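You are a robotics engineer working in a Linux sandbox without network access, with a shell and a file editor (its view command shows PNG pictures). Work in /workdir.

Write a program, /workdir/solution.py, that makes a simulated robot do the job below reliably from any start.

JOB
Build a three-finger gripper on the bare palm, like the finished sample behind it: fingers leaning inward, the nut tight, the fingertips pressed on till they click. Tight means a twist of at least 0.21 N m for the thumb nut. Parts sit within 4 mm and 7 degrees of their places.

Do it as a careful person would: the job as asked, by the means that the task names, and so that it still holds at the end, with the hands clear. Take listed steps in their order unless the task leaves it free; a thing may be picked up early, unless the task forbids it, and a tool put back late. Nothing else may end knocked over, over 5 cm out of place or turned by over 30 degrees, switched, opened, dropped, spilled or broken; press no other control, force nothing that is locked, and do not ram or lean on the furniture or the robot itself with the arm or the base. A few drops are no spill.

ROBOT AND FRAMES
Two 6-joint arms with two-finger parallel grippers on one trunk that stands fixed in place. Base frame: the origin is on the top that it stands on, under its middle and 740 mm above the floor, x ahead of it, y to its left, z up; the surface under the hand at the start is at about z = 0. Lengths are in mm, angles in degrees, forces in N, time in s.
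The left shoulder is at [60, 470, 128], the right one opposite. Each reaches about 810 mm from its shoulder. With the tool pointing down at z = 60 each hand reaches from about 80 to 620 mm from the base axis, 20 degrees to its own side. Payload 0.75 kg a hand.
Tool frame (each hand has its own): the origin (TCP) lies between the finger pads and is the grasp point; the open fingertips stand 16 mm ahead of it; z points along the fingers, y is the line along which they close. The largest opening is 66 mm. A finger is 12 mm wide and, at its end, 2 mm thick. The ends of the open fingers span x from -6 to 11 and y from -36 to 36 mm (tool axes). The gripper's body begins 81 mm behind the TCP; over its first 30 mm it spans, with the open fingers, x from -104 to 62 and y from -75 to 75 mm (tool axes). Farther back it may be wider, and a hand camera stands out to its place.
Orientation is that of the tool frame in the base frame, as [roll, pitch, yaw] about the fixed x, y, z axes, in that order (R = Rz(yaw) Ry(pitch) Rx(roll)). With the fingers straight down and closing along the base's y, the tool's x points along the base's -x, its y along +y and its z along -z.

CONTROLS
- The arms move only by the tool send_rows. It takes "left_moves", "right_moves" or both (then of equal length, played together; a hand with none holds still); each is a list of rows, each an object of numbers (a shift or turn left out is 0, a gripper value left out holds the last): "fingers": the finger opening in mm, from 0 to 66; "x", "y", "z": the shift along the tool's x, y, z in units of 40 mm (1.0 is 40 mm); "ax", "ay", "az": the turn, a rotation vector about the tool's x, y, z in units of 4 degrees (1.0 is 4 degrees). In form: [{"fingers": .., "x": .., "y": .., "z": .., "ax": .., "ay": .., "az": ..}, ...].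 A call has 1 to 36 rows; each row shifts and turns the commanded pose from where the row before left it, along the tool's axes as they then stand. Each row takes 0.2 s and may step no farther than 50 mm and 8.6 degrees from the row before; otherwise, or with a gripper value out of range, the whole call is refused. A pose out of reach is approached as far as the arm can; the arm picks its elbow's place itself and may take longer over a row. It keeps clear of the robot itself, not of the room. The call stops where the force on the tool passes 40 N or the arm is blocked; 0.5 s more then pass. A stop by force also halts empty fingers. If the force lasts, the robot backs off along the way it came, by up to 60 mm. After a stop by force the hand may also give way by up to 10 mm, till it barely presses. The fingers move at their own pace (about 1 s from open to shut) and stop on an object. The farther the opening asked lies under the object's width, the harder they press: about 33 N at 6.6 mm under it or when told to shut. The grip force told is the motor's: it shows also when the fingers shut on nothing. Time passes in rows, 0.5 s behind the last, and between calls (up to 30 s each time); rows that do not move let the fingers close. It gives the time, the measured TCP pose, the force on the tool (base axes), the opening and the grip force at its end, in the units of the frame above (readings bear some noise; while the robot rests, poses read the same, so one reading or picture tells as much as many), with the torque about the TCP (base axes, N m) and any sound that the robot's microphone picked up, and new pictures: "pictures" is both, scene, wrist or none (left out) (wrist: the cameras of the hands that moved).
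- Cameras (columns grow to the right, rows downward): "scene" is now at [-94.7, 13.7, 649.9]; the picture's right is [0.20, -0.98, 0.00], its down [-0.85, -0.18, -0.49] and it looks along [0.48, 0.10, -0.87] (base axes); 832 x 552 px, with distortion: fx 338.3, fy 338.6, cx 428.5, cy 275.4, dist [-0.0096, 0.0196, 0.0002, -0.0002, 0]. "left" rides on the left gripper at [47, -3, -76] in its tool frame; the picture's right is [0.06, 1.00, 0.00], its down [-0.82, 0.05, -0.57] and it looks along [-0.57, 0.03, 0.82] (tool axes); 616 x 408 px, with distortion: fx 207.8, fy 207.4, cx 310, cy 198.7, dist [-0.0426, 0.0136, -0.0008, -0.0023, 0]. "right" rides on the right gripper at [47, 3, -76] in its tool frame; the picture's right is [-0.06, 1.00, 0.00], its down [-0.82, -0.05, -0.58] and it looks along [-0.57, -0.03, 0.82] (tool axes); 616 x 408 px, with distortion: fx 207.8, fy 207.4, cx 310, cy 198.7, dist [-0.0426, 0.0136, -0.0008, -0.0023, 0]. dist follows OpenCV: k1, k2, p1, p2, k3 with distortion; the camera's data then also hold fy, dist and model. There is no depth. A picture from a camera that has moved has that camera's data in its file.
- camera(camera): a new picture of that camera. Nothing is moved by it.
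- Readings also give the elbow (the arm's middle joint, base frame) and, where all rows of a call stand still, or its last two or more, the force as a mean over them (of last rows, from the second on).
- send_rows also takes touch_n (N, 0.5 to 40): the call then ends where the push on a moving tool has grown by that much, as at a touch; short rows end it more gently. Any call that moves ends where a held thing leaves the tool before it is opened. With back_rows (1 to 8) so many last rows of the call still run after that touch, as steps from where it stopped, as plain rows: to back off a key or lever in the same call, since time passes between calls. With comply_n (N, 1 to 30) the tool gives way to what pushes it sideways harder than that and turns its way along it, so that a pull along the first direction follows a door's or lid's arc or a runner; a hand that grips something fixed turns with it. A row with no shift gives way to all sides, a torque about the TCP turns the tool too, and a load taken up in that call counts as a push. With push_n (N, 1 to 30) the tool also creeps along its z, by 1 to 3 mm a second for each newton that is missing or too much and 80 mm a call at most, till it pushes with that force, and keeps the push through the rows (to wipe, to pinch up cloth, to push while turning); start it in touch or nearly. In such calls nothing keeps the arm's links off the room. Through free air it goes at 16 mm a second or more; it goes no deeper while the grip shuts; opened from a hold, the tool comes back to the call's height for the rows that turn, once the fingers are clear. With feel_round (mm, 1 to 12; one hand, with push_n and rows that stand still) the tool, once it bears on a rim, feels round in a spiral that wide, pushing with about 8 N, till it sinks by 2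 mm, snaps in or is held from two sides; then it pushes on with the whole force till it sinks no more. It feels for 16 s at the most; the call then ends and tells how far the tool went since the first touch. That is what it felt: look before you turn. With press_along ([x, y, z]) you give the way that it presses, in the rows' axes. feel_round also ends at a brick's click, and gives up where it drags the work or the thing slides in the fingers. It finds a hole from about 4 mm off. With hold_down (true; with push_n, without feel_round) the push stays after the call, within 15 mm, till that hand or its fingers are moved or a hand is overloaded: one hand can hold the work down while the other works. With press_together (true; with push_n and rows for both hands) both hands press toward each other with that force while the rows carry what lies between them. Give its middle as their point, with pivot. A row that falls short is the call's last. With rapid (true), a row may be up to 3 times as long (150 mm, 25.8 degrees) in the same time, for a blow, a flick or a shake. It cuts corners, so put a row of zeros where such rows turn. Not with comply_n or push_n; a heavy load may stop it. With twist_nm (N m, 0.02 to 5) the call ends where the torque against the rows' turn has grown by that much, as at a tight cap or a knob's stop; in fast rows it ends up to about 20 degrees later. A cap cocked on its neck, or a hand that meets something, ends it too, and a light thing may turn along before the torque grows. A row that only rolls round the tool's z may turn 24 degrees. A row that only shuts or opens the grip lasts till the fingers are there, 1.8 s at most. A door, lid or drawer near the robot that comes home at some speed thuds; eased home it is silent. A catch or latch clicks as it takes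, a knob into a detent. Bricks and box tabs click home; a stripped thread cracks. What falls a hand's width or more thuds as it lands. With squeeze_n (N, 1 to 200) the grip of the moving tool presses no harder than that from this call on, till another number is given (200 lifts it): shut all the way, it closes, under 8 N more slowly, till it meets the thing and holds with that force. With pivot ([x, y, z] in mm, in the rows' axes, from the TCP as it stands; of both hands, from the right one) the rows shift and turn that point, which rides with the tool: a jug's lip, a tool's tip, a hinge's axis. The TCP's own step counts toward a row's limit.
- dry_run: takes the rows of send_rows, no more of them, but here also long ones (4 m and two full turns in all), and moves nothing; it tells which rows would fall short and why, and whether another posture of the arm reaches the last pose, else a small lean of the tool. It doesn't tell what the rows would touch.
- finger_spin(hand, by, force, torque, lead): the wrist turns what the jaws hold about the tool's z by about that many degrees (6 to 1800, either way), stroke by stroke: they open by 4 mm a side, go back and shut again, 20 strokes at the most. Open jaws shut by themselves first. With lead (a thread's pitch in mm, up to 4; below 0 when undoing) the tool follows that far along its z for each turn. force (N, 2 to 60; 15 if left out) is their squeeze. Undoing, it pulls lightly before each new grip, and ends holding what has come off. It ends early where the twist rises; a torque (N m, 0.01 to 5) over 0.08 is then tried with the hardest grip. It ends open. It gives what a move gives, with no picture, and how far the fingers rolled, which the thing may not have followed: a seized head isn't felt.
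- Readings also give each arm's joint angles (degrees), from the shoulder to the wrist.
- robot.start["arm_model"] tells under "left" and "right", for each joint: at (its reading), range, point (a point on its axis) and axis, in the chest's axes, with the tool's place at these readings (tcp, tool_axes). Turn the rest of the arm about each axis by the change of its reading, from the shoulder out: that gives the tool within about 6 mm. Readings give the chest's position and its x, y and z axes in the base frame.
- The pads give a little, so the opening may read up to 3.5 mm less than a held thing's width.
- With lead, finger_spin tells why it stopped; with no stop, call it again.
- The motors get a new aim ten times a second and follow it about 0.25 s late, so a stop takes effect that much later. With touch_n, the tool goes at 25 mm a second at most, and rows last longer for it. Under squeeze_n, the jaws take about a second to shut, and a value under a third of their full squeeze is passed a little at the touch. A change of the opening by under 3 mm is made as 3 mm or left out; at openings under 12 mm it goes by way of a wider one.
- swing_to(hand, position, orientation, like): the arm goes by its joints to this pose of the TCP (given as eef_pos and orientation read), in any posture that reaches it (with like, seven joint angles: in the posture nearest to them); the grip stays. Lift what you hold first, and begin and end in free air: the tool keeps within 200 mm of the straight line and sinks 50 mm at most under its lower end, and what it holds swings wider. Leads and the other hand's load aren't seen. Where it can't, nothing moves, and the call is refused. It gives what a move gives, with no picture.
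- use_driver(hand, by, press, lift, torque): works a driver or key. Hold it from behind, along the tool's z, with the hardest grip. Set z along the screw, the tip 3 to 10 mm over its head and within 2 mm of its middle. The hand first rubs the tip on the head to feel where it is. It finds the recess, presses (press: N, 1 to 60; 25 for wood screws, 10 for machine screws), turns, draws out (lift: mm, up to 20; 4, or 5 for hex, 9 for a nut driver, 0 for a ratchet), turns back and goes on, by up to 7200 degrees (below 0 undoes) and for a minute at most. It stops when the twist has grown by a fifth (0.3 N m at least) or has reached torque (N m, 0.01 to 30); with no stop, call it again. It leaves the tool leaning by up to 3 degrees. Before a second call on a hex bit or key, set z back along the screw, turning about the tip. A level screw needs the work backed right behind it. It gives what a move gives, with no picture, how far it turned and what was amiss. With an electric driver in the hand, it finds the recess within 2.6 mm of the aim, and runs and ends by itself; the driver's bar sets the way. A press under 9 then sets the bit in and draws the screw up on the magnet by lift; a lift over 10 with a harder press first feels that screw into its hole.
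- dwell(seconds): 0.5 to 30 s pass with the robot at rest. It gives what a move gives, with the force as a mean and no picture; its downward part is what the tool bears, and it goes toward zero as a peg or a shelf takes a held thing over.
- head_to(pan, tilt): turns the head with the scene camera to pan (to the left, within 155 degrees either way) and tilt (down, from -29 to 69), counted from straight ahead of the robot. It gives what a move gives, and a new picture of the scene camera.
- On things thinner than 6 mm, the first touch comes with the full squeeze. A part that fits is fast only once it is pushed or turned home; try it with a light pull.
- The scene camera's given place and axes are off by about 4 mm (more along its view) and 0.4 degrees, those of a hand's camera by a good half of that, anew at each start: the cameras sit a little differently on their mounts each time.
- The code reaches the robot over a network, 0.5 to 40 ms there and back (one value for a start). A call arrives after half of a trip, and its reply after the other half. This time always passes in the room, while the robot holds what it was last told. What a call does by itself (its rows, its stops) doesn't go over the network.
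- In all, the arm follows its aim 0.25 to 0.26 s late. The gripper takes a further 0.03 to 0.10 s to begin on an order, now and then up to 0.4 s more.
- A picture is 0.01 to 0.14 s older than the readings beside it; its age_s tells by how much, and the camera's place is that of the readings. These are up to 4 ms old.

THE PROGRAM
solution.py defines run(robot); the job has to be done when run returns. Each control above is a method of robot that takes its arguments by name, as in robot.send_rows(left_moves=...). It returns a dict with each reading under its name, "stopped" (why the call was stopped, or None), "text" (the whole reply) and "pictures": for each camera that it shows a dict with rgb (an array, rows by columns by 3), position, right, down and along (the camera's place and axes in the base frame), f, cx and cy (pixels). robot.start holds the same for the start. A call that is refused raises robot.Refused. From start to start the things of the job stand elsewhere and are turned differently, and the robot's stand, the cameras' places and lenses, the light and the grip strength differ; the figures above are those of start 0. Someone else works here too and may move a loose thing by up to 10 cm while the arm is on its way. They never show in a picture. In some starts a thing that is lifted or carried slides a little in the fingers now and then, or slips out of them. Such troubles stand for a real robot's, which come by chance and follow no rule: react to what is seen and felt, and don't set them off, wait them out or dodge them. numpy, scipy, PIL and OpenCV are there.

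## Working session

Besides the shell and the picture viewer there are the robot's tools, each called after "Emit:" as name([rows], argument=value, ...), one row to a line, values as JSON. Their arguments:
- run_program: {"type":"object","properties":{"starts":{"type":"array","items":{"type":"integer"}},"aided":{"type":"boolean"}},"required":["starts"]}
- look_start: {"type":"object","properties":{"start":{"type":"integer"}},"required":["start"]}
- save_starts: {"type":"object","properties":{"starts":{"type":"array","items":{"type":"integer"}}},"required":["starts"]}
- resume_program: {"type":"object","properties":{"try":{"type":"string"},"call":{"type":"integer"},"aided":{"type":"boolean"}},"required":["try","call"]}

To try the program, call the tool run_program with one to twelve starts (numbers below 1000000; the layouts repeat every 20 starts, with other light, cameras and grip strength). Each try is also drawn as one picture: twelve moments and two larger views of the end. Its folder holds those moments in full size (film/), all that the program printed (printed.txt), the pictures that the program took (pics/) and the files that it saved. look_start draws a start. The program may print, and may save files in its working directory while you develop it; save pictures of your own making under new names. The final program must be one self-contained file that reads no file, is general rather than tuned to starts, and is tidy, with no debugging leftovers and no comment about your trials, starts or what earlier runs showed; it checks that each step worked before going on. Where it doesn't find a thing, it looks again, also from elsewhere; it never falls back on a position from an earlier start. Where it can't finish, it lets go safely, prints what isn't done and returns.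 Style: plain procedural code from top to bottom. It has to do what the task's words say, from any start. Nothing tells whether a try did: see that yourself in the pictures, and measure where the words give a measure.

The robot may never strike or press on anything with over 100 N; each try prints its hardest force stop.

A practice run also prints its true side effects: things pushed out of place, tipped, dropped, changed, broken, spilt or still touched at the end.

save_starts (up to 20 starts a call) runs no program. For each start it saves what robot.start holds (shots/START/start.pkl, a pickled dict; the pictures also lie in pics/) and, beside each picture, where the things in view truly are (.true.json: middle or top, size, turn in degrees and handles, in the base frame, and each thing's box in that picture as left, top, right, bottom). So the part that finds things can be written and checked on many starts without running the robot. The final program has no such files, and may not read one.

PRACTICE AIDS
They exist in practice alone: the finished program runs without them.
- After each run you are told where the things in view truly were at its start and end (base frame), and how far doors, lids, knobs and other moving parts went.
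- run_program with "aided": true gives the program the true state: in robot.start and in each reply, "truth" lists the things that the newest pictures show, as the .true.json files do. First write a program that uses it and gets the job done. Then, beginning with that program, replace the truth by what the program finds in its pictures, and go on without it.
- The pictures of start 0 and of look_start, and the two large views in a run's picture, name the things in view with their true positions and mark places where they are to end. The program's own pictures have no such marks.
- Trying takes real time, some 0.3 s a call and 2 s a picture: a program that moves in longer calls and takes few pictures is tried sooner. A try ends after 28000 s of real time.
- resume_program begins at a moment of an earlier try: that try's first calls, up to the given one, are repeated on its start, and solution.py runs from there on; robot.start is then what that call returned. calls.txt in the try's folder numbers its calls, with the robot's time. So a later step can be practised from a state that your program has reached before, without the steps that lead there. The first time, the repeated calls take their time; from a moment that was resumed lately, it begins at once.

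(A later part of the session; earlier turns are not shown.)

```bash
cd /workdir && f=runs/018_start116/out.txt; sed -n '/tighten/,$p' $f | cut -c1-230 | head -75; grep -n "left the tool" runs/018_start116/printed.txt | head -3 | cut -c1-300
```

```text
171 tighten
176  track palm share 0.67 amt 267 cover 0.69 [ 0.07  0.24  0.49  0.45 -0.11 -0.03]
176  nut height 8.59 palm [329.88  -4.47] 106.22 None
179  nudge [-0.05 -0.01 -4.96] -> [ 0.56  0.18  0.3  -0.23 -0.18 -0.09] F [3.5 7.5 1.6]
180  nudge [ 0.58  0.22 -5.7 ] -> [-0.11  0.73  2.3  -0.23 -0.18  0.17] F [3.1 5.8 0.9]
181  roll -144.11 twist -0.023 q6 -145.55 open 42.0 F [2.8 6.5 0.6] off [ 0.41 -1.52 25.03]
182  roll 6 twist -0.021 q6 -139.66 open 42.0 F [ 1.9  4.5 -0.1] off [ 0.31 -1.52 25.53]
184  roll 280 twist 0.065 q6 139.78 open 29.4 F [ 0.   0.  -1.8] off [-0.28 -0.83 25.81]
186   roll -145.92 twist -0.028 q6 -5.49 open 42.4 F [2.  4.  0.4] off [ 0.2  -1.82 26.12]
187   roll 6 twist -0.005 q6 0.0 open 42.4 F [-1.  -0.1 -1.6] off [ 0.3  -1.62 26.72]
189   roll 3 twist 0.054 q6 2.98 open 28.3 F [ 0.4  2.6 -0.4] off [-0.79 -1.32 27.21]
190   roll 3 twist 0.069 q6 5.89 open 28.2 F [-0.6 -2.4 -2.6] off [-0.89 -1.32 27.22]
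191   roll 3 twist 0.083 q6 8.7 open 28.3 F [ 0.2  1.3 -0.5] off [-0.99 -1.32 27.22]
192   roll 3 twist 0.080 q6 11.92 open 28.3 F [0.3 1.7 0.2] off [-0.99 -1.22 27.22]
193   roll 3 twist 0.033 q6 14.95 open 28.3 F [1.8 4.6 0.3] off [-1.09 -1.23 27.21]
194   roll 3 twist 0.063 q6 17.92 open 28.3 F [1.5 4.7 0.2] off [-1.09 -1.23 27.22]
195   roll 3 twist 0.005 q6 20.71 open 28.3 F [-2.2 -3.5 -6.3] off [-1.2  -1.52 27.32]
196   roll 3 twist 0.047 q6 24.0 open 28.3 F [-0.6  2.5 -0.8] off [-1.4  -1.81 27.24]
197   roll 3 twist 0.011 q6 26.71 open 28.3 F [-0.7  1.7 -0.2] off [-1.4  -1.82 27.23]
198   roll 3 twist 0.085 q6 29.8 open 28.3 F [-2.9 -2.8 -1.9] off [-1.4  -1.72 27.23]
199   roll 3 twist 0.054 q6 32.71 open 28.3 F [ 1.8  5.  -0.5] off [-1.5  -1.72 27.23]
200   roll 3 twist 0.046 q6 35.64 open 28.3 F [0.8 4.9 0.3] off [-1.5  -1.73 27.11]
201   roll 3 twist 0.020 q6 38.71 open 28.2 F [1.8 5.6 0.8] off [-1.5  -1.63 27.12]
202   roll 3 twist 0.049 q6 41.89 open 28.2 F [-1.6 -0.9 -2.5] off [-1.5  -1.72 27.22]
203   roll 3 twist 0.049 q6 44.69 open 28.2 F [-0.9 -1.  -1.9] off [-1.5  -1.72 27.22]
204   roll 3 twist 0.036 q6 47.78 open 28.2 F [ 2.2  4.9 -1. ] off [-1.5  -1.62 27.22]
205   roll 3 twist 0.042 q6 51.05 open 28.2 F [-2.3 -3.7 -3.2] off [-1.72 -2.71 27.15]
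206   roll 3 twist 0.035 q6 53.97 open 28.2 F [1.3 2.3 4.2] off [-1.72 -2.62 27.03]
207   roll 3 twist 0.077 q6 57.11 open 28.2 F [-1.6 -1.6 -0.3] off [-1.72 -2.53 27.11]
208   roll 3 twist 0.056 q6 59.96 open 28.2 F [-3.6 -3.3 -1.5] off [-1.72 -2.52 27.02]
209  TIGHT 0.08
210  roll -60.2 twist -0.007 q6 0.29 open 42.2 F [ 0.4  0.2 -1. ] off [ 0.49 -1.73 29.77]
212  track palm share 0.76 amt 307 cover 0.70 [-0.73 -1.8   0.12  0.33 -0.03 -0.67]
212  nut height 8.1 palm [328.92  -6.51] 105.38 None
215  nudge [ 0.95  0.09 -5.65] -> [ 1.04 -0.19  0.65  0.26 -0.1  -0.24] F [1.  0.1 1.2]
216  nudge [ 1.04 -0.15 -5.35] -> [ 0.01 -1.14 -0.44  0.24  0.03  0.2 ] F [-0.1  1.   1.6]
217  nudge [ 0.01 -1.13 -1.44] -> [ 0.54  0.17  3.54  0.63 -0.06  0.02] F [1.1 3.2 1.1]
218  roll -144.27 twist -0.025 q6 -145.71 open 42.2 F [0.8 0.9 0.4] off [ 0.14 -1.37 21.71]
219  roll 6 twist 0.061 q6 -140.23 open 42.2 F [-1.3 -2.2  0.6] off [ 0.03 -1.46 22.02]
221  roll 280 twist 0.042 q6 139.58 open 28.4 F [1.2 1.2 2.8] off [-0.34 -0.37 19.93]
223  roll -285.87 twist -0.004 q6 -145.68 open 42.4 F [-2.  -3.7 -0.8] off [ 0.06 -0.46 20.43]
224  roll 6 twist 0.047 q6 -140.15 open 42.4 F [1.8 2.2 0.7] off [-0.36 -1.37 17.24]
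226  roll 280 twist 0.041 q6 139.9 open 26.6 F [-2.3 -5.5  0.2] off [ 1.59 -4.05 16.37]
228  roll -285.99 twist 0.024 q6 -145.79 open 41.8 F [-2.2 -3.1 -1.4] off [-0.16 -1.66 14.67]
229  roll 6 twist 0.022 q6 -140.26 open 41.8 F [ 0.4 -0.6  0.2] off [ 0.14 -1.77 14.95]
231  roll 280 twist 0.043 q6 139.61 open 26.6 F [ 0.9 -2.   3.2] off [ 1.95 -5.84 13.49]
233  roll -139.88 twist 0.012 q6 0.43 open 41.6 F [ 0.2 -0.1  0.3] off [ 0.13 -1.96 12.88]
235  track palm share 0.54 amt 205 cover 0.68 [ 2.17 -3.79 -0.06  0.35 -0.39  0.26]
235  track palm share 0.73 amt 291 cover 0.68 [ 2.16 -3.66  0.22  0.49 -0.31 -4.64]
235  nut height 5.45 palm [330.96 -10.5 ] 100.59 None
238  nudge [ 0.05  0.13 -7.45] -> [-0.02  1.44  2.54 -0.35  0.01  0.2 ] F [4.1 6.7 0.7]
239  nudge [ 0.    1.49 -3.46] -> [ 0.8   1.29 -0.48 -0.56 -0.12 -0.28] F [2.6 5.9 0.7]
240  nudge [ 0.8   1.29 -1.48] -> [ 0.47  0.72  4.04 -0.81  0.03 -0.02] F [1.9 3.  0.1]
241  nudge [0.47 0.72 4.04] -> [ 0.6   1.39  2.01 -0.82 -0.19  0.06] F [-0.2  0.1 -0.9]
242  roll -143.86 twist -0.029 q6 -145.79 open 41.6 F [1.8 4.4 0.1] off [-0.39 -0.56 24.33]
243  roll 6 twist 0.033 q6 -140.18 open 41.6 F [ 2.3  3.6 -0.5] off [-0.31 -1.26 25.52]
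245  roll 280 twist 0.035 q6 139.79 open 29.2 F [2.2 3.  0.6] off [-0.09 -0.37 25.41]
247  roll -286.13 twist -0.053 q6 -145.91 open 42.2 F [-0.8  0.8 -0.3] off [ 0.7  -0.99 26.36]
248  roll 6 twist 0.019 q6 -140.2 open 42.2 F [-0.6 -0.2 -1.1] off [ 0.71 -0.69 26.45]
250  roll 280 twist 0.031 q6 139.7 open 28.6 F [1.1 3.  0.4] off [-0.17  0.41 26.06]
252  roll -285.9 twist -0.020 q6 -145.86 open 41.5 F [3.3 5.2 1.1] off [ 0.1  -0.98 25.17]
253  roll 6 twist 0.006 q6 -140.04 open 41.5 F [-0.6 -1.8 -0.8] off [-0.1  -1.08 26.28]
255  roll 280 twist 0.027 q6 139.86 open 28.6 F [1.3 2.3 2.3] off [ 0.4  -1.08 26.47]
257  roll -140.03 twist -0.009 q6 0.38 open 41.6 F [2.4 3.  0. ] off [ 1.2  -1.2  25.43]
259  track palm share 0.71 amt 296 cover 0.69 [ 0.68  0.03 -0.08  0.49 -0.14 -1.55]
259  nut height 2.48 palm [331.45 -10.78] 98.96 None
262  nudge [-0.28  0.36 -6.13] -> [-0.19  0.36  1.74  0.19 -0.05  0.21] F [1.3 0.8 0.9]
263  nudge [-0.16  0.42 -4.26] -> [ 0.62 -0.27  0.84  0.19 -0.05  0.15] F [0.5 1.3 2.5]
264  roll -144.34 twist -0.002 q6 -145.74 open 41.6 F [-0.5 -1.8  0. ] off [-1.32  0.35 19.45]
265  roll 6 twist 0.024 q6 -140.1 open 41.6 F [1.1 1.6 1.5] off [-2.11  0.85 18.36]
267  roll 280 twist 0.047 q6 139.69 open 29.0 F [-0.7 -5.   4.2] off [ 0.34 -1.84 16.46]
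269  roll -285.91 twist -0.012 q6 -145.85 open 42.0 F [-0.4 -2.3 -1.4] off [-1.62  0.26 15.68]
270  roll 6 twist -0.007 q6 -140.25 open 42.0 F [1.  0.8 0.8] off [-1.71  0.26 15.39]
272     >> send_rows {} stopped in row 15 (right hand): the held thing left the tool; the commanded pose is now the measured one
272  TROUBLE in send : the right arm stopped short: stopped in row 15 (right hand): the held thing left the tool; the commanded pose is now the measured one
1:Trouble: the right arm stopped short: stopped in row 15 (right hand): the held thing left the tool; the commanded pose is now the measured one
2:Trouble: the right arm stopped short: stopped in row 8 (right hand): the held thing left the tool; the commanded pose is now the measured one
3:Trouble: the left arm stopped short: stopped in row 9 (left hand): the held thing left the tool; the commanded pose is now the measured one
```

```bash
cd /workdir && f=runs/018_start116/out.txt; sed -n '/^272  TROUBLE/,$p' $f | cut -c1-200 | grep -v "nudge" | head -70; grep -n "^27[0-9]\|^28[0-5]" runs/018_start116/calls.txt | cut -c1-220 | head -20
```

```text
272  TROUBLE in send : the right arm stopped short: stopped in row 15 (right hand): the held thing left the tool; the commanded pose is now the measured one
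272 back_off
279 survey stand 615 171 -4/0; sample* 615 171 -4/0; palm 334 -7 89/0; plate* 334 -8 89/0; knuckle* 291 -31 -152/0; knuckle* 375 -33 -32/0; knuckle* 335 41 89/0; nut* 334 -8 89/0; holder 419 -195 114/
279 tighten
283  track palm share 0.83 amt 383 cover 0.66 [-0.51 -0.28  0.6  -0.26  0.54 -0.87]
283  nut height 1.26 palm [333.03  -7.51] 87.6 None
288  roll -144.3 twist -0.026 q6 -145.38 open 42.0 F [3.4 6.3 0.2] off [-1.92 -0.79 18.01]
289  roll 6 twist 0.001 q6 -139.74 open 42.0 F [ 0.8  2.8 -0.3] off [-1.84 -1.3  20.59]
291  roll 280 twist 0.118 q6 139.39 open 25.1 F [-2.2 -1.  -0.8] off [-6.03 -0.97 21.27]
293   roll -146.06 twist -0.237 q6 -4.81 open 42.0 F [6.  9.5 7.2] off [ 1.53  2.56 32.89]
294   roll 6 twist -0.126 q6 0.12 open 41.9 F [4.  3.7 1.7] off [ 0.9   1.16 32.6 ]
296   roll 3 twist -0.045 q6 3.11 open 0.0 F [0.7 3.3 0.5] off [-3.05  3.55 32.32]
297   roll 3 twist -0.025 q6 6.11 open 0.0 F [3.7 7.6 2.9] off [-2.76  3.14 32.21]
298   roll 3 twist 0.008 q6 9.09 open 0.0 F [ 0.   0.6 -0.9] off [-2.37  2.24 32.4 ]
299   roll 3 twist -0.009 q6 12.1 open 0.0 F [3.6 7.1 4. ] off [-1.57  2.43 32.37]
300   roll 3 twist 0.020 q6 14.73 open 0.0 F [ 0.7  1.4 -2.3] off [-1.08  2.04 32.19]
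301   roll 3 twist 0.004 q6 17.91 open 0.0 F [ 0.9 -0.2 -3.3] off [-0.3   1.25 32.  ]
302   roll 3 twist 0.003 q6 20.91 open 0.0 F [4.4 6.6 3.3] off [ 0.6   0.94 31.58]
303   roll 3 twist -0.007 q6 24.2 open 0.0 F [ 0.7  0.2 -3. ] off [ 0.4   0.84 31.68]
304   roll 3 twist -0.037 q6 27.09 open 0.0 F [3.8 4.6 0.8] off [ 0.4   0.94 31.59]
305   roll 3 twist -0.028 q6 30.14 open 0.0 F [3.8 4.4 1.3] off [ 0.4   0.95 31.6 ]
306   roll 3 twist -0.024 q6 33.34 open 0.0 F [4.5 4.4 1. ] off [ 0.29  0.65 31.6 ]
307   roll 3 twist -0.056 q6 36.11 open 0.0 F [4.4 5.5 0.9] off [ 0.88  0.14 31.68]
308   roll 3 twist -0.056 q6 39.08 open 0.0 F [4.3 4.9 0.7] off [ 0.78  0.05 31.59]
309   roll 3 twist -0.022 q6 42.18 open 0.0 F [ 3.3  0.8 -0.4] off [ 1.67 -0.25 31.59]
310   roll 3 twist -0.007 q6 45.11 open 0.0 F [5.3 3.2 0.9] off [ 3.44 -1.56 32.54]
311   roll 3 twist -0.045 q6 48.24 open 0.0 F [6.5 5.  2.3] off [ 4.14 -1.57 32.03]
312   roll 3 twist 0.015 q6 51.18 open 0.0 F [6.1 4.3 2.5] off [ 4.65 -1.37 31.73]
313   roll 3 twist -0.051 q6 54.11 open 0.0 F [ 3.8 -1.6 -0.3] off [ 5.33 -2.37 31.72]
314   roll 3 twist -0.019 q6 57.17 open 0.0 F [ 6.1 -1.  -1.5] off [ 6.4  -3.66 30.32]
315   roll 3 twist -0.028 q6 60.07 open 0.0 F [5.7 1.5 0.7] off [ 6.5  -3.87 30.12]
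316  TIGHT 0.13
317  roll -60.42 twist -0.044 q6 0.04 open 42.4 F [-0.2 -0.9 -0.5] off [-0.75 -1.02 29.77]
319  track palm share 0.46 amt 202 cover 0.66 [-3.03  4.5  -0.07  0.2  -0.54 -0.47]
319  track palm share 0.49 amt 203 cover 0.66 [-2.92  4.55  0.06  0.26 -0.65  8.14]
319  track palm share 0.58 amt 221 cover 0.66 [-2.94  4.46  0.04  0.24 -0.73 28.77]
319  nut height 0.57 palm [329.99  -3.14] 116.07 None
324  roll -143.76 twist 0.004 q6 -146.0 open 42.4 F [-1.  -1.4 -1.1] off [ 0.61  0.02 17.53]
325  roll 6 twist 0.004 q6 -140.42 open 42.4 F [0.3 0.5 1.1] off [ 0.82  0.13 17.04]
327     >> send_rows {} stopped in row 8 (right hand): the held thing left the tool; the commanded pose is now the measured one
327  TROUBLE in send : the right arm stopped short: stopped in row 8 (right hand): the held thing left the tool; the commanded pose is now the measured one
327 back_off
334 survey stand 615 171 -4/0; sample* 615 171 -4/0; palm 329 19 135/0; plate* 330 19 135/0; knuckle* 317 -28 -105/0; knuckle* 376 31 15/0; knuckle* 295 53 136/0; nut* 330 19 135/0; holder 419 -195 11
334 tighten
338  track palm share 0.78 amt 301 cover 0.70 [ 0.48  0.02  0.11 -0.3  -0.39 -0.62]
338  nut height 1.07 palm [329.8   18.92] 134.5 None
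344  roll -150.53 twist -0.018 q6 -145.19 open 41.6 F [-1.7  1.5  0.5] off [ 0.4  -0.31 20.2 ]
345  roll 6 twist 0.024 q6 -139.91 open 41.6 F [-0.3  0.9 -0.2] off [ 0.91 -0.04 19.96]
347     >> send_rows {} stopped in row 9 (left hand): the held thing left the tool; the commanded pose is now the measured one
347  TROUBLE in send : the left arm stopped short: stopped in row 9 (left hand): the held thing left the tool; the commanded pose is now the measured one
347 back_off
354 survey stand 615 171 -4/0; sample* 615 171 -4/0; palm 340 4 128/0; plate* 341 4 128/0; knuckle* 322 -41 -112/0; knuckle* 388 10 8/0; knuckle* 311 42 128/0; nut* 341 4 128/0; holder 419 -195 114/0;
354 tighten
358  track palm share 0.73 amt 276 cover 0.71 [-0.09 -0.06  0.48  0.18 -0.03 -0.53]
358  nut height 1.18 palm [340.32   3.52] 126.87 None
365  roll -150.72 twist 0.001 q6 -145.55 open 42.0 F [ 2.5 -5.8  0.2] off [-0.84 -0.4  19.12]
366  roll 6 twist 0.005 q6 -139.93 open 42.0 F [ 3.  -4.6  1.1] off [-0.64 -0.4  19.23]
368     >> send_rows {} stopped in row 8 (left hand): the held thing left the tool; the commanded pose is now the measured one
368  TROUBLE in send : the left arm stopped short: stopped in row 8 (left hand): the held thing left the tool; the commanded pose is now the measured one
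368 back_off
375 survey stand 615 171 -4/0; sample* 615 171 -4/0; palm 359 1 107/0; plate* 359 2 107/0; knuckle* 325 -34 -133/0; knuckle* 406 -10 -13/0; knuckle* 344 48 108/0; nut* 359 1 107/0; holder 419 -195 114
375 tighten
379  track palm share 0.74 amt 284 cover 0.69 [ 0.19 -0.33  1.01  0.05  0.02 -0.69]
379  nut height 0.64 palm [358.89   1.19] 106.22 None
385  roll -150.76 twist -0.024 q6 -145.71 open 42.0 F [ 4.2 -6.8  0.6] off [ 0.41  0.32 17.91]
386  roll 6 twist -0.018 q6 -139.87 open 42.0 F [ 4.4 -7.  -0.1] off [ 0.59 -0.08 18.3 ]
388     >> send_rows {} stopped in row 10 (left hand): the held thing left the tool; the commanded pose is now the measured one
388  TROUBLE in send : the left arm stopped short: stopped in row 10 (left hand): the held thing left the tool; the commanded pose is now the measured one
388 back_off
395 survey stand 615 171 -4/0; sample* 615 171 -4/0; palm 373 -3 85/0; plate* 373 -3 85/0; knuckle* 329 -23 -155/0; knuckle* 412 -31 -35/0; knuckle* 377 45 85/0; nut* 373 -3 85/0; holder 419 -195 114/
270:270 429.5 s send_rows
271:271 431.0 s send_rows
272:272 435.7 s send_rows
273:273 436.4 s send_rows
274:274 437.4 s send_rows
275:275 438.1 s send_rows
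276:276 439.2 s send_rows
277:277 440.9 s send_rows
278:278 446.1 s send_rows
279:279 447.1 s head_to
280:280 448.5 s send_rows
281:281 453.8 s send_rows
282:282 454.8 s send_rows
283:283 455.5 s send_rows
284:284 456.5 s send_rows
285:285 457.2 s send_rows
```

```bash
cd /workdir && cat src/b_shapes.py | sed -n 1,144p
```

```text
# ---------------------------------------------------------------- shapes

def block(x0, x1, half_y, z0, z1):
    corners = ((x0, -half_y), (x1, -half_y), (x1, half_y), (x0, half_y))
    return np.array([[x, y, z] for z in (z0, z1) for x, y in corners], float)


def ring(radius, z, count=24, x=0.0):
    """Edge samples round a level circle. A sample is a point and the piece of edge that it stands for."""
    a = np.linspace(0, 2 * np.pi, count, endpoint=False)
    spokes = radius * np.c_[np.cos(a), np.sin(a), 0 * a]
    return np.c_[spokes + [x, 0, z], np.cross([0, 0, a[1]], spokes)]


def lathe(*profile, x=0.0):
    """Corners of a convex round body with the profile (radius, z), ..."""
    return np.vstack([ring(radius, z, 20, x)[:, :3] for radius, z in profile])


def line(a, b, spacing=2.5):
    """Edge samples along a straight edge."""
    a, b = np.array(a, float), np.array(b, float)
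    count = max(1, int(norm(b - a) / spacing))
    along = (np.arange(count)[:, None] + 1) / (count + 1)
    return np.c_[a + along * (b - a), np.tile((b - a) / count, (count, 1))]


def outline(corners, spacing=2.5):
    return np.vstack([line(a, b, spacing) for a, b in zip(corners, np.roll(corners, -1, axis=0))])


def prism_edges(corners, spacing=2.5):
    low, high = np.split(corners, 2)
    return np.vstack([outline(low, spacing), outline(high, spacing)] + [line(a, b, spacing) for a, b in zip(low, high)])


def place_edges(pose, edges):
    return np.c_[place(pose, edges[:, :3]), edges[:, 3:] @ pose[:3, :3].T]


def planes_of(corners):
    return np.unique(np.round(ConvexHull(corners).equations, 5), axis=0)


def make_shape(solids, edges=(), rounds=(), spacing=5.0, colour=None, sides=(), period=360):
    """A body made of convex solids.

    Rounds are upright cylinders (radius, z0, z1, x) whose flanks show as edges. Sides are the directions
    that can point down when it has fallen over. Turned by the period about its z, it looks the same.
    """
    planes = [planes_of(solid) for solid in solids]
    skin = list(solids)
    for solid, faces in zip(solids, planes):
        axes = [np.linspace(a, b, int((b - a) / spacing) + 2) for a, b in zip(solid.min(0), solid.max(0))]
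        grid = np.stack(np.meshgrid(*axes), -1).reshape(-1, 3)
        depth = (grid @ faces[:, :3].T + faces[:, 3]).max(1)
        skin.append(grid[(depth < 0.01) & (depth > -0.8 * spacing)])
    corners = np.vstack(solids)
    middle = (corners.min(0) + corners.max(0)) / 2
    rests = []
    for down in ((0, 0, -1), *sides):
        rest = turn("y", angle_between(np.array(down), -UP)) @ turn("z", -heading(down))
        rests.append(shift(*-place(rest, middle)[:2], -place(rest, corners)[:, 2].min()) @ rest)
    return Record(solids=solids, planes=planes, edges=np.vstack([np.zeros((0, 6)), *edges]), rounds=rounds,
                  skin=np.vstack(skin), corners=corners, middle=middle, colour=colour, rests=rests, period=period,
                  radius=norm(corners - middle, axis=1).max())


PALM_TOP = 58.0
STUD_TOP = 96.0
PEG_X = -12.0


def palm_shape():
    half = [(19.2, 8.05), (35.3, 8.05), (35.3, 13.1), (61.7, 13.1)]
    pocket = [[x, -y, PALM_TOP] for x, y in half] + [[x, y, PALM_TOP] for x, y in half[::-1]]
    edges = [ring(69, PALM_TOP, 110), ring(69, PALM_TOP - 11.5, 40)]
    edges += [outline(place(turn("z", a), pocket), 3.2) for a in (0, 120, 240)]
    solids = [lathe((69, 38), (69, PALM_TOP)), lathe((52, 0), (52, 38)), lathe((4, PALM_TOP), (4, STUD_TOP))]
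    return make_shape(solids, edges, [(4, PALM_TOP, STUD_TOP - 2, 0)], 7, "grey", period=120)


def knuckle_shape():
    body, toe = block(-11.85, 11.85, 11.8, 0.2, 37.8), block(-27.9, -11, 6.8, 0.2, 11.3)
    toe_edges = prism_edges(toe)
    edges = [prism_edges(body), toe_edges[toe_edges[:, 0] < -13], outline(block(-7.8, 7.8, 5.9, 0, 37.8)[4:], 2)]
    sides = [(0, 1, 0), (0, -1, 0), (1, 0, 0), (-26.5, 0, 16.1), (0, 0, 1)]
    return make_shape([body, toe], edges, colour="blue", sides=sides)


def finger_shape():
    def ends(z, inset=0.0):
        rise = max(0.0, z - 24.8) / 65.4
        return -12.2 - 6.7 * rise + inset, 12.2 - 17.3 * rise - inset

    def face(y, heights, inset=0.0):
        return [[ends(z, inset)[0], y, z] for z in heights] + [[ends(z, inset)[1], y, z] for z in heights[::-1]]

    half = 9.0
    tenon, foot = block(-6.7, 6.7, 4.5, 0, 19), block(*ends(18), half, 18, 24.8)
    blade = np.array(face(-half, (24.8, 90.2)) + face(half, (24.8, 90.2)))
    tenon_edges = prism_edges(tenon)
    edges = [tenon_edges[tenon_edges[:, 2] < 17], ring(4, 98, 12, PEG_X)]
    edges += [outline(np.array(face(y, (18, 24.8, 90.2))), 3) for y in (-half, half)]
    edges += [line([x, -half, z], [x, half, z]) for z in (18, 90.2) for x in ends(z)]
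    edges += [outline(np.array(face(y, (z, z + 7.45), 2.8)), 4) for y in (-half, half) for z in 25.4 + 10.55 * np.arange(5)]
    sides = [(0, 1, 0), (0, -1, 0), (65.4, 0, 17.3), (-72.2, 0, -6.7)]
    return make_shape([tenon, foot, blade, lathe((4, 90), (4, 98), x=PEG_X)], edges, [(4, 90.2, 97, PEG_X)],
                      colour="orange", sides=sides)


SHAPES = {
    "palm": palm_shape(),
    "knuckle": knuckle_shape(),
    "finger": finger_shape(),
    "plate": make_shape([lathe((29, 0), (29, 5.4)), lathe((11.9, 5), (11.9, 22))],
                        [ring(29, 5.4, 60), ring(11.9, 22, 28), ring(11.9, 5.4, 28), ring(4.6, 22, 16), ring(29, 0, 30)],
                        [(11.9, 5.4, 22, 0)], colour="white", sides=[(0, 0, 1), (16.6, 0, 17.1)], period=0),
    "nut": make_shape([lathe((14.8, 5), (14.8, 15)), lathe((7.5, 0), (7.5, 6))],
                      [ring(14.8, 15, 40), ring(14.8, 5, 40), ring(4.9, 15, 16), ring(7.5, 0, 20)],
                      [(14.8, 5, 15, 0)], colour="brass", sides=[(0, 0, 1), (1, 0, 0)], period=0),
    "tip": make_shape([lathe((11, 0), (11, 23), (8, 27))], [ring(11, 0, 40), ring(10, 25, 30)], [(11, 0, 23, 0)],
                      colour="black", sides=[(1, 0, 0)], period=0),
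    "holder": make_shape([block(-85, 85, 28, 0, 24)], [prism_edges(block(-85, 85, 28, 0, 24), 6)], spacing=8,
                         colour="laden", period=180),
    "stand": make_shape([block(-88, 88, 88, 0, 40)], [prism_edges(block(-88, 88, 88, 0, 40), 8)], spacing=12,
                        colour="wood", period=0),
    "sample": make_shape([lathe((54, 40), (54, 78)), lathe((71, 78), (71, 100), (52, 228))], spacing=10),
    "base": make_shape([lathe((118, 0), (118, 20)), lathe((72, 0), (72, 160)), block(-290, 0, 62, 0, 70)], spacing=20),
    "mast": make_shape([lathe((55, 0), (55, 48)), block(-42, 42, 38, 48, 108),
                        place(shift(z=90) @ turn("y", -24), block(-24, 24, 22, 0, 520))], spacing=12),
}

# One jaw, with y counted outward from its gripping face; its mirror image; and the rest of the hand.
JAW = np.array([[x, y, z] for z, xs, ys in ((16.5, (-1.6, 8.2), (0, 2.2)), (-14, (-12.5, 14.5), (1.5, 15)),
                                            (-44, (-25, 28), (4, 27)), (-81, (-24, 26), (6, 27)))
                for x in xs for y in ys], float)
JAW_EDGES = np.vstack([line((8.2, 0, 16), (-1.6, 0, 16), 1.5), line((-2.5, 0.25, 13.5), (-19, 4.8, -32), 2),
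                       line((8.5, 2.8, 14.5), (13.7, 13.8, -11.3), 2)])
JAWS = {side: make_shape([JAW * [1, side, 1]], [JAW_EDGES * [1, side, 1, 1, side, 1]], spacing=8) for side in (1, -1)}
HAND = make_shape([block(-30, 30, 78, -125, -81), block(-106, 0, 26, -135, -81), block(20, 64, 12, -95, -64),
                   block(-35, 35, 35, -225, -110)], spacing=15)
```

```bash
cd /workdir && for d in runs/016_start0 runs/016_start2 runs/016_start6 runs/016_start14 runs/018_start119; do echo == $d; sed -n '/tighten/,$p' $d/out.txt | grep -E "roll 280|nut height|TIGHT|TROUBLE" | head -16 | sed -E 's/ +/ /g; s/q6 [0-9.-]+ //' | cut -c1-120; done
```

```text
== runs/016_start0
290 nut height 8.43 palm [274.88 -64.33] 22.08 [280.0, -64.0, 95.0]
298 roll 280 twist 0.040 open 28.5 F [-0.6 0.2 3.3] off [-0.1 -0.82 22.24]
303 roll 280 twist 0.031 open 28.5 F [ 1.6 -2.7 6.9] off [ 0.79 -3.51 19.57]
308 roll 280 twist -0.018 open 27.0 F [-0.1 -3.3 2.4] off [ 0.99 -4.11 16.59]
312 nut height 5.85 palm [276.14 -66.78] 18.85 [281.0, -66.0, 92.0]
322 roll 280 twist 0.030 open 29.3 F [-0.4 -2.6 5. ] off [-0.05 -0.62 23.76]
327 roll 280 twist 0.000 open 28.6 F [-1.9 -2.6 0.4] off [-0.04 -0.12 22.46]
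332 roll 280 twist 0.020 open 28.5 F [ 0.3 -0.5 0.9] off [-0.34 0.57 20.66]
336 nut height 2.85 palm [276. -66.92] 18.47 [281.0, -66.0, 89.0]
344 roll 280 twist 0.010 open 28.5 F [0.7 2.2 1.1] off [-0.26 -0.26 16.55]
349 roll 280 twist 0.209 open 28.6 F [2.1 4.7 0.9] off [-0.95 0.93 13.96]
356 TIGHT 0.38
359 nut height 0.79 palm [276.54 -67.78] 16.61 [282.0, -68.0, 87.0]
== runs/016_start2
189 nut height 7.47 palm [272.16 -63.19] 115.57 [269.0, -64.0, 95.0]
198 roll 280 twist 0.023 open 28.4 F [1.2 3.2 0.7] off [-1.56 1.35 26.1 ]
203 roll 280 twist 0.013 open 28.4 F [-0.1 6.1 -0.3] off [-2.13 3.04 26.18]
208 roll 280 twist 0.001 open 28.4 F [-0.8 4.1 0.2] off [-2.33 2.54 25.47]
212 nut height 4.73 palm [270.78 -60.21] 112.1 [268.0, -61.0, 92.0]
220 roll 280 twist 0.031 open 28.4 F [-0.2 0.8 4.8] off [ 0.32 -1.35 18.8 ]
225 roll 280 twist 0.069 open 27.4 F [-1.7 -4.2 2.6] off [ 0.62 -2.93 16.05]
230 roll 280 twist 0.046 open 27.4 F [-0.7 -2.5 0.6] off [ 0.34 -2.81 13.36]
234 nut height 2.48 palm [271.45 -61.79] 110.02 [268.0, -63.0, 89.0]
242 roll 280 twist -0.008 open 28.4 F [-1.4 -3. 4.1] off [-0.03 -2. 15.48]
247 roll 280 twist 0.338 open 27.4 F [1.1 1.8 1.5] off [-0.3 -0.69 12.92]
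254 TIGHT 0.45
257 nut height 0.5 palm [271.35 -62.15] 108.35 [268.0, -63.0, 87.0]
== runs/016_start6
171 nut height 7.57 palm [160.87 -16.09] 20.39 [166.0, -17.0, 95.0]
179 roll 280 twist 0.075 open 28.4 F [1. 1.3 0.3] off [ 0.24 -1.24 26.4 ]
184 roll 280 twist 0.035 open 29.2 F [0.5 1.2 2.5] off [ 0.33 -1.04 26.98]
189 roll 280 twist 0.034 open 29.3 F [-0.6 -1.6 -0.6] off [ 0.04 -0.85 27.56]
193 nut height 5.17 palm [160.63 -15.97] 20.47 [166.0, -17.0, 92.0]
201 roll 280 twist 0.050 open 28.4 F [-1.4 -1.8 6.7] off [ 0.26 -0.81 20.31]
206 roll 280 twist 0.021 open 29.0 F [ 1.3 -2.6 4.8] off [ 0.25 -0.8 18.72]
211 roll 280 twist 0.041 open 29.2 F [-0.5 -1.5 8.8] off [ 0.46 -0.98 16.22]
215 nut height 2.09 palm [160.94 -16.19] 20.21 [166.0, -17.0, 89.0]
223 roll 280 twist 0.030 open 28.8 F [-0.8 -1.7 3.2] off [ 0.51 -1.17 17.64]
228 roll 280 twist 0.090 open 28.4 F [ 0.4 -5.1 3.3] off [ 2.5 -3.65 15.9 ]
237 TIGHT 0.3
240 nut height 0.65 palm [162.11 -17.86] 16.0 [168.0, -19.0, 87.0]
== runs/016_start14
180 nut height 7.39 palm [285.81 18.07] 24.04 [293.0, 17.0, 95.0]
189 roll 280 twist -0.000 open 28.6 F [ 3.1 -4.7 0.3] off [ 0.18 0.96 23.78]
194 roll 280 twist 0.044 open 28.6 F [ 0.2 -1.7 3. ] off [-1.11 1.18 24.16]
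199 roll 280 twist 0.069 open 29.1 F [-1.4 2.7 0. ] off [-0.81 1.17 24.86]
203 nut height 4.35 palm [285.63 18.2 ] 23.1 [293.0, 17.0, 92.0]
211 roll 280 twist 0.057 open 29.1 F [-2.3 3.4 0.4] off [-0.75 0.8 18.99]
216 roll 280 twist 0.032 open 26.3 F [-4.9 5.3 1.5] off [-3.51 1.65 13.94]
221 roll 280 twist 0.012 open 26.0 F [-3.2 4.5 0.1] off [-2.25 0.84 11.94]
225 nut height 1.77 palm [283.74 18.75] 21.33 [291.0, 18.0, 89.0]
233 roll 280 twist 0.045 open 28.6 F [ 0.8 -2.6 2.2] off [-1.3 0.5 15.17]
238 roll 280 twist 0.070 open 27.4 F [-1.9 2.2 3.5] off [-2.38 1.33 12.39]
250 TIGHT 0.4
253 nut height -0.06 palm [282.83 19.2 ] 19.26 [290.0, 19.0, 87.0]
== runs/018_start119
184 nut height 7.32 palm [350.6 108.1] 3.14 None
192 roll 280 twist 0.079 open 28.6 F [-0.1 -0.8 4. ] off [ 0.34 0.44 21.73]
217 TIGHT 0.03
220 nut height 6.39 palm [350.69 107.69] 3.23 None
228 roll 280 twist 0.059 open 28.6 F [-2.5 0.9 10. ] off [-5.92 -0.11 19.64]
233 roll 280 twist 0.029 open 27.4 F [-2.3 2. 8.4] off [-5.31 0.28 17.25]
238 roll 280 twist 0.020 open 27.4 F [-2.9 1.1 7.1] off [-5.31 0.07 15.37]
242 nut height 3.34 palm [345.94 107.7 ] -2.72 None
252 roll 280 twist 0.070 open 28.4 F [-3.2 2. 5.7] off [-3.17 0.13 19.62]
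277 TIGHT 0.07
280 nut height 2.96 palm [343.38 107.65] -5.69 None
288 roll 280 twist 0.040 open 28.6 F [-2.3 -1.7 3.6] off [-3.51 0.61 16.29]
293 roll 280 twist 0.020 open 28.6 F [-4.9 0.1 4. ] off [-4.81 1.01 14.61]
298 roll 280 twist 0.160 open 20.6 F [ 2.1 -7.4 1.7] off [-0.31 -1.52 12.39]
303 TROUBLE in send : the left arm stopped short: stopped in row 2 (left hand): the held thing left the tool; the comman
313 nut height 0.18 palm [332.5 81.1] -10.06 None
```

```bash
cd /workdir && grep -v "nudge\|lower\|misfit" runs/018_start118/out.txt | cut -c1-330 | head -60
```

```text
  0 back_off
  5 survey stand 610 272 -4/0; sample* 610 272 -4/0; palm 291 63 10/0; plate 338 277 0/0; knuckle 303 356 -40/0; knuckle 160 72 71/0; knuckle 106 220 176/0; nut 372 420 0/0; holder 393 -135 92/0; finger* 396 -191 -88/0; finger* 393 -136 -88/0; finger* 391 -81 -88/0; tip 322 -171 0/0; tip 313 -67 -0/0; tip 268 -58 -0/0
  5 calibrate
  8  track palm share 0.17 amt 38 cover 0.60 [ 54.14 -11.86  17.49   1.02   2.26   0.75]
  8  TROUBLE in calibrate : the palm is not where it was seen
  8 back_off
 13 survey stand 610 272 -4/0; sample* 610 272 -4/0; palm 362 63 6/0; plate 338 277 0/0; knuckle 303 356 -40/0; knuckle 160 72 71/0; knuckle 106 220 176/0; nut 372 420 0/0; holder 393 -135 92/0; finger* 396 -191 -88/0; finger* 393 -136 -88/0; finger* 391 -81 -88/0; tip 322 -171 0/0; tip 313 -67 -0/0; tip 268 -58 -0/0
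 13 calibrate
 16  track palm share 0.97 amt 230 cover 0.91 [ 16.6  -10.95  -9.81   0.35  -1.05   1.42]
 18  track palm share 0.98 amt 188 cover 0.91 [-5.    5.41  1.7  -0.14  0.44  0.09]
 20  track palm share 0.80 amt 194 cover 0.85 [ 8.86  4.81 -2.55  1.98 -0.42  0.24]
 22  track palm share 0.87 amt 194 cover 0.85 [-3.56 -3.17 -2.29  0.34 -1.75  1.5 ]
 24  track palm share 0.99 amt 204 cover 0.91 [ 5.54  4.35 -0.49 -0.98 -0.86  0.08]
 28  track palm share 0.77 amt 169 cover 0.91 [18.9  -9.22 -5.15 -2.98 -2.6   2.24]
 30  track palm share 0.93 amt 185 cover 0.91 [ 0.5   0.83  0.49  0.18 -0.21  0.42]
 32  track palm share 0.72 amt 190 cover 0.83 [-0.94  2.45  0.86  0.32  0.42  0.05]
 34  track palm share 0.68 amt 147 cover 0.83 [ 0.82 -1.2  -0.86  0.04 -0.4   0.65]
 36  track palm share 0.98 amt 198 cover 0.91 [-0.66  0.45 -0.54  0.49  0.05 -0.11]
 37 plan knuckle left pitch 0 w 24.0 cost 0.44 from [169.73  74.72  -0.23] to [340.79 102.77  45.84] seat 1.4s real 64s
 37 pick
 40  track knuckle share 0.75 amt 68 cover 0.75 [-11.     5.77  -0.16  -0.69  -0.23   0.68]
 40  track knuckle share 0.71 amt 65 cover 0.76 [-0.16 -0.01 -0.1  -0.02  0.12 -1.24]
 42  track knuckle share 0.75 amt 66 cover 0.80 [-0.36  0.17 -0.32 -0.3   0.04  0.66]
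 50  grip share 0.82 amt 66 change [-1.35  2.02  0.59] vs plan [-0.67 -3.39  1.79 -0.51  0.15 -1.63] open 22.9
 50 mount
 51  line_up
 52   grip share 0.98 amt 79 change [ 0.11  0.03 -0.16] vs plan [-0.55 -3.53  1.82 -0.62 -0.02 -1.35] open 22.9
 52   track palm share 0.90 amt 94 cover 0.78 [-2.69  0.41 -0.56  0.03 -0.72  0.35]
 57   grip share 0.98 amt 79 change [-0.11  0.16  0.13] vs plan [-0.65 -3.55  1.98 -0.53  0.12 -1.33] open 22.9
 57   track palm share 0.88 amt 106 cover 0.75 [ 0.54  0.14  0.53 -0.05 -0.03  0.75]
 63  let_go
 66   track palm share 0.86 amt 139 cover 0.84 [-0.44 -0.88 -0.34 -0.54  0.27 -0.43]
 66   seatfit knuckle share 0.91 cover 0.93 [ 0.09 -0.32 -0.69  0.47 -0.16 -0.66] True
 66  SEATED knuckle None
 66 plan knuckle left pitch 0 w 24.0 cost 1.02 from [312.52 358.79  -0.22] to [416.67  74.79  45.62] seat 0.8s real 96s
 66 pick
 69  track knuckle share 0.45 amt 42 cover 0.73 [-22.22   2.72  -0.05   0.39  -0.1    0.66]
 69  track knuckle share 0.44 amt 41 cover 0.73 [ 0.06  0.02 -0.03  0.07 -0.02  0.18]
 69  TROUBLE in pick : the knuckle is not where it was seen
 69 back_off
 75 survey stand 620 274 -4/0; sample* 620 274 -4/0; palm 378 64 10/1; plate 347 279 0/0; knuckle* 347 102 130/1; knuckle 116 222 176/0; nut 382 422 0/0; holder 403 -133 92/0; finger* 406 -189 -88/0; finger* 403 -134 -88/0; finger* 401 -79 -88/0; tip 331 -169 0/0; tip 323 -64 -0/0; tip 278 -56 -0/0; knuckle 313 359 -40/0
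 75 plan knuckle left pitch 0 w 24.0 cost 1.49 from [312.59 358.78  -0.2 ] to [426.03  72.87  45.19] seat 0.7s real 107s
 75 pick
 78  track knuckle share 0.38 amt 36 cover 0.74 [-22.03   2.99  -0.04   0.4   -0.25   1.8 ]
 78  track knuckle share 0.42 amt 39 cover 0.74 [-0.01  0.12 -0.03  0.07 -0.01 -0.19]
 78  TROUBLE in pick : the knuckle is not where it was seen
 78 back_off
 86 survey stand 620 274 -4/0; sample* 620 274 -4/0; palm 378 64 10/1; plate 347 279 0/0; knuckle* 347 102 130/1; knuckle 116 222 176/0; nut 382 422 0/0; holder 403 -133 92/0; finger* 406 -189 -88/0; finger* 403 -134 -88/0; finger* 401 -79 -88/0; tip 331 -169 0/0; tip 323 -64 -0/0; tip 278 -56 -0/0; knuckle 315 359 -39/0
 86 plan knuckle left pitch 0 w 24.0 cost 1.48 from [314.77 359.32  -0.24] to [426.03  72.87  45.19] seat 0.7s real 126s
 86 pick
 89  track knuckle share 0.36 amt 33 cover 0.74 [-24.14   2.38  -0.05   0.39  -0.14  -0.02]
 89  track knuckle share 0.36 amt 33 cover 0.74 [ 0.12  0.18 -0.03  0.03  0.    0.54]
 89  TROUBLE in pick : the knuckle is not where it was seen
 89 back_off
 97 survey stand 620 274 -4/0; sample* 620 274 -4/0; palm 378 64 10/1; plate 347 279 0/0; knuckle* 347 102 130/1; knuckle 116 222 176/0; nut 382 422 0/0; holder 403 -133 92/0; finger* 406 -189 -88/0; finger* 403 -134 -88/0; finger* 401 -79 -88/0; tip 331 -169 0/0; tip 323 -64 -0/0; tip 278 -56 -0/0; knuckle 315 359 -38/0
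 97 plan knuckle left pitch 0 w 24.0 cost 1.48 from [314.98 359.41  -0.23] to [426.03  72.87  45.19] seat 0.6s real 144s
 97 pick
100  track knuckle share 0.37 amt 34 cover 0.74 [-24.48   2.03  -0.05   0.25  -0.03  -0.63]
100  track knuckle share 0.37 amt 35 cover 0.75 [-1.63  1.13 -0.04  0.06 -0.03 -0.36]
100  TROUBLE in pick : the knuckle is not where it was seen
```

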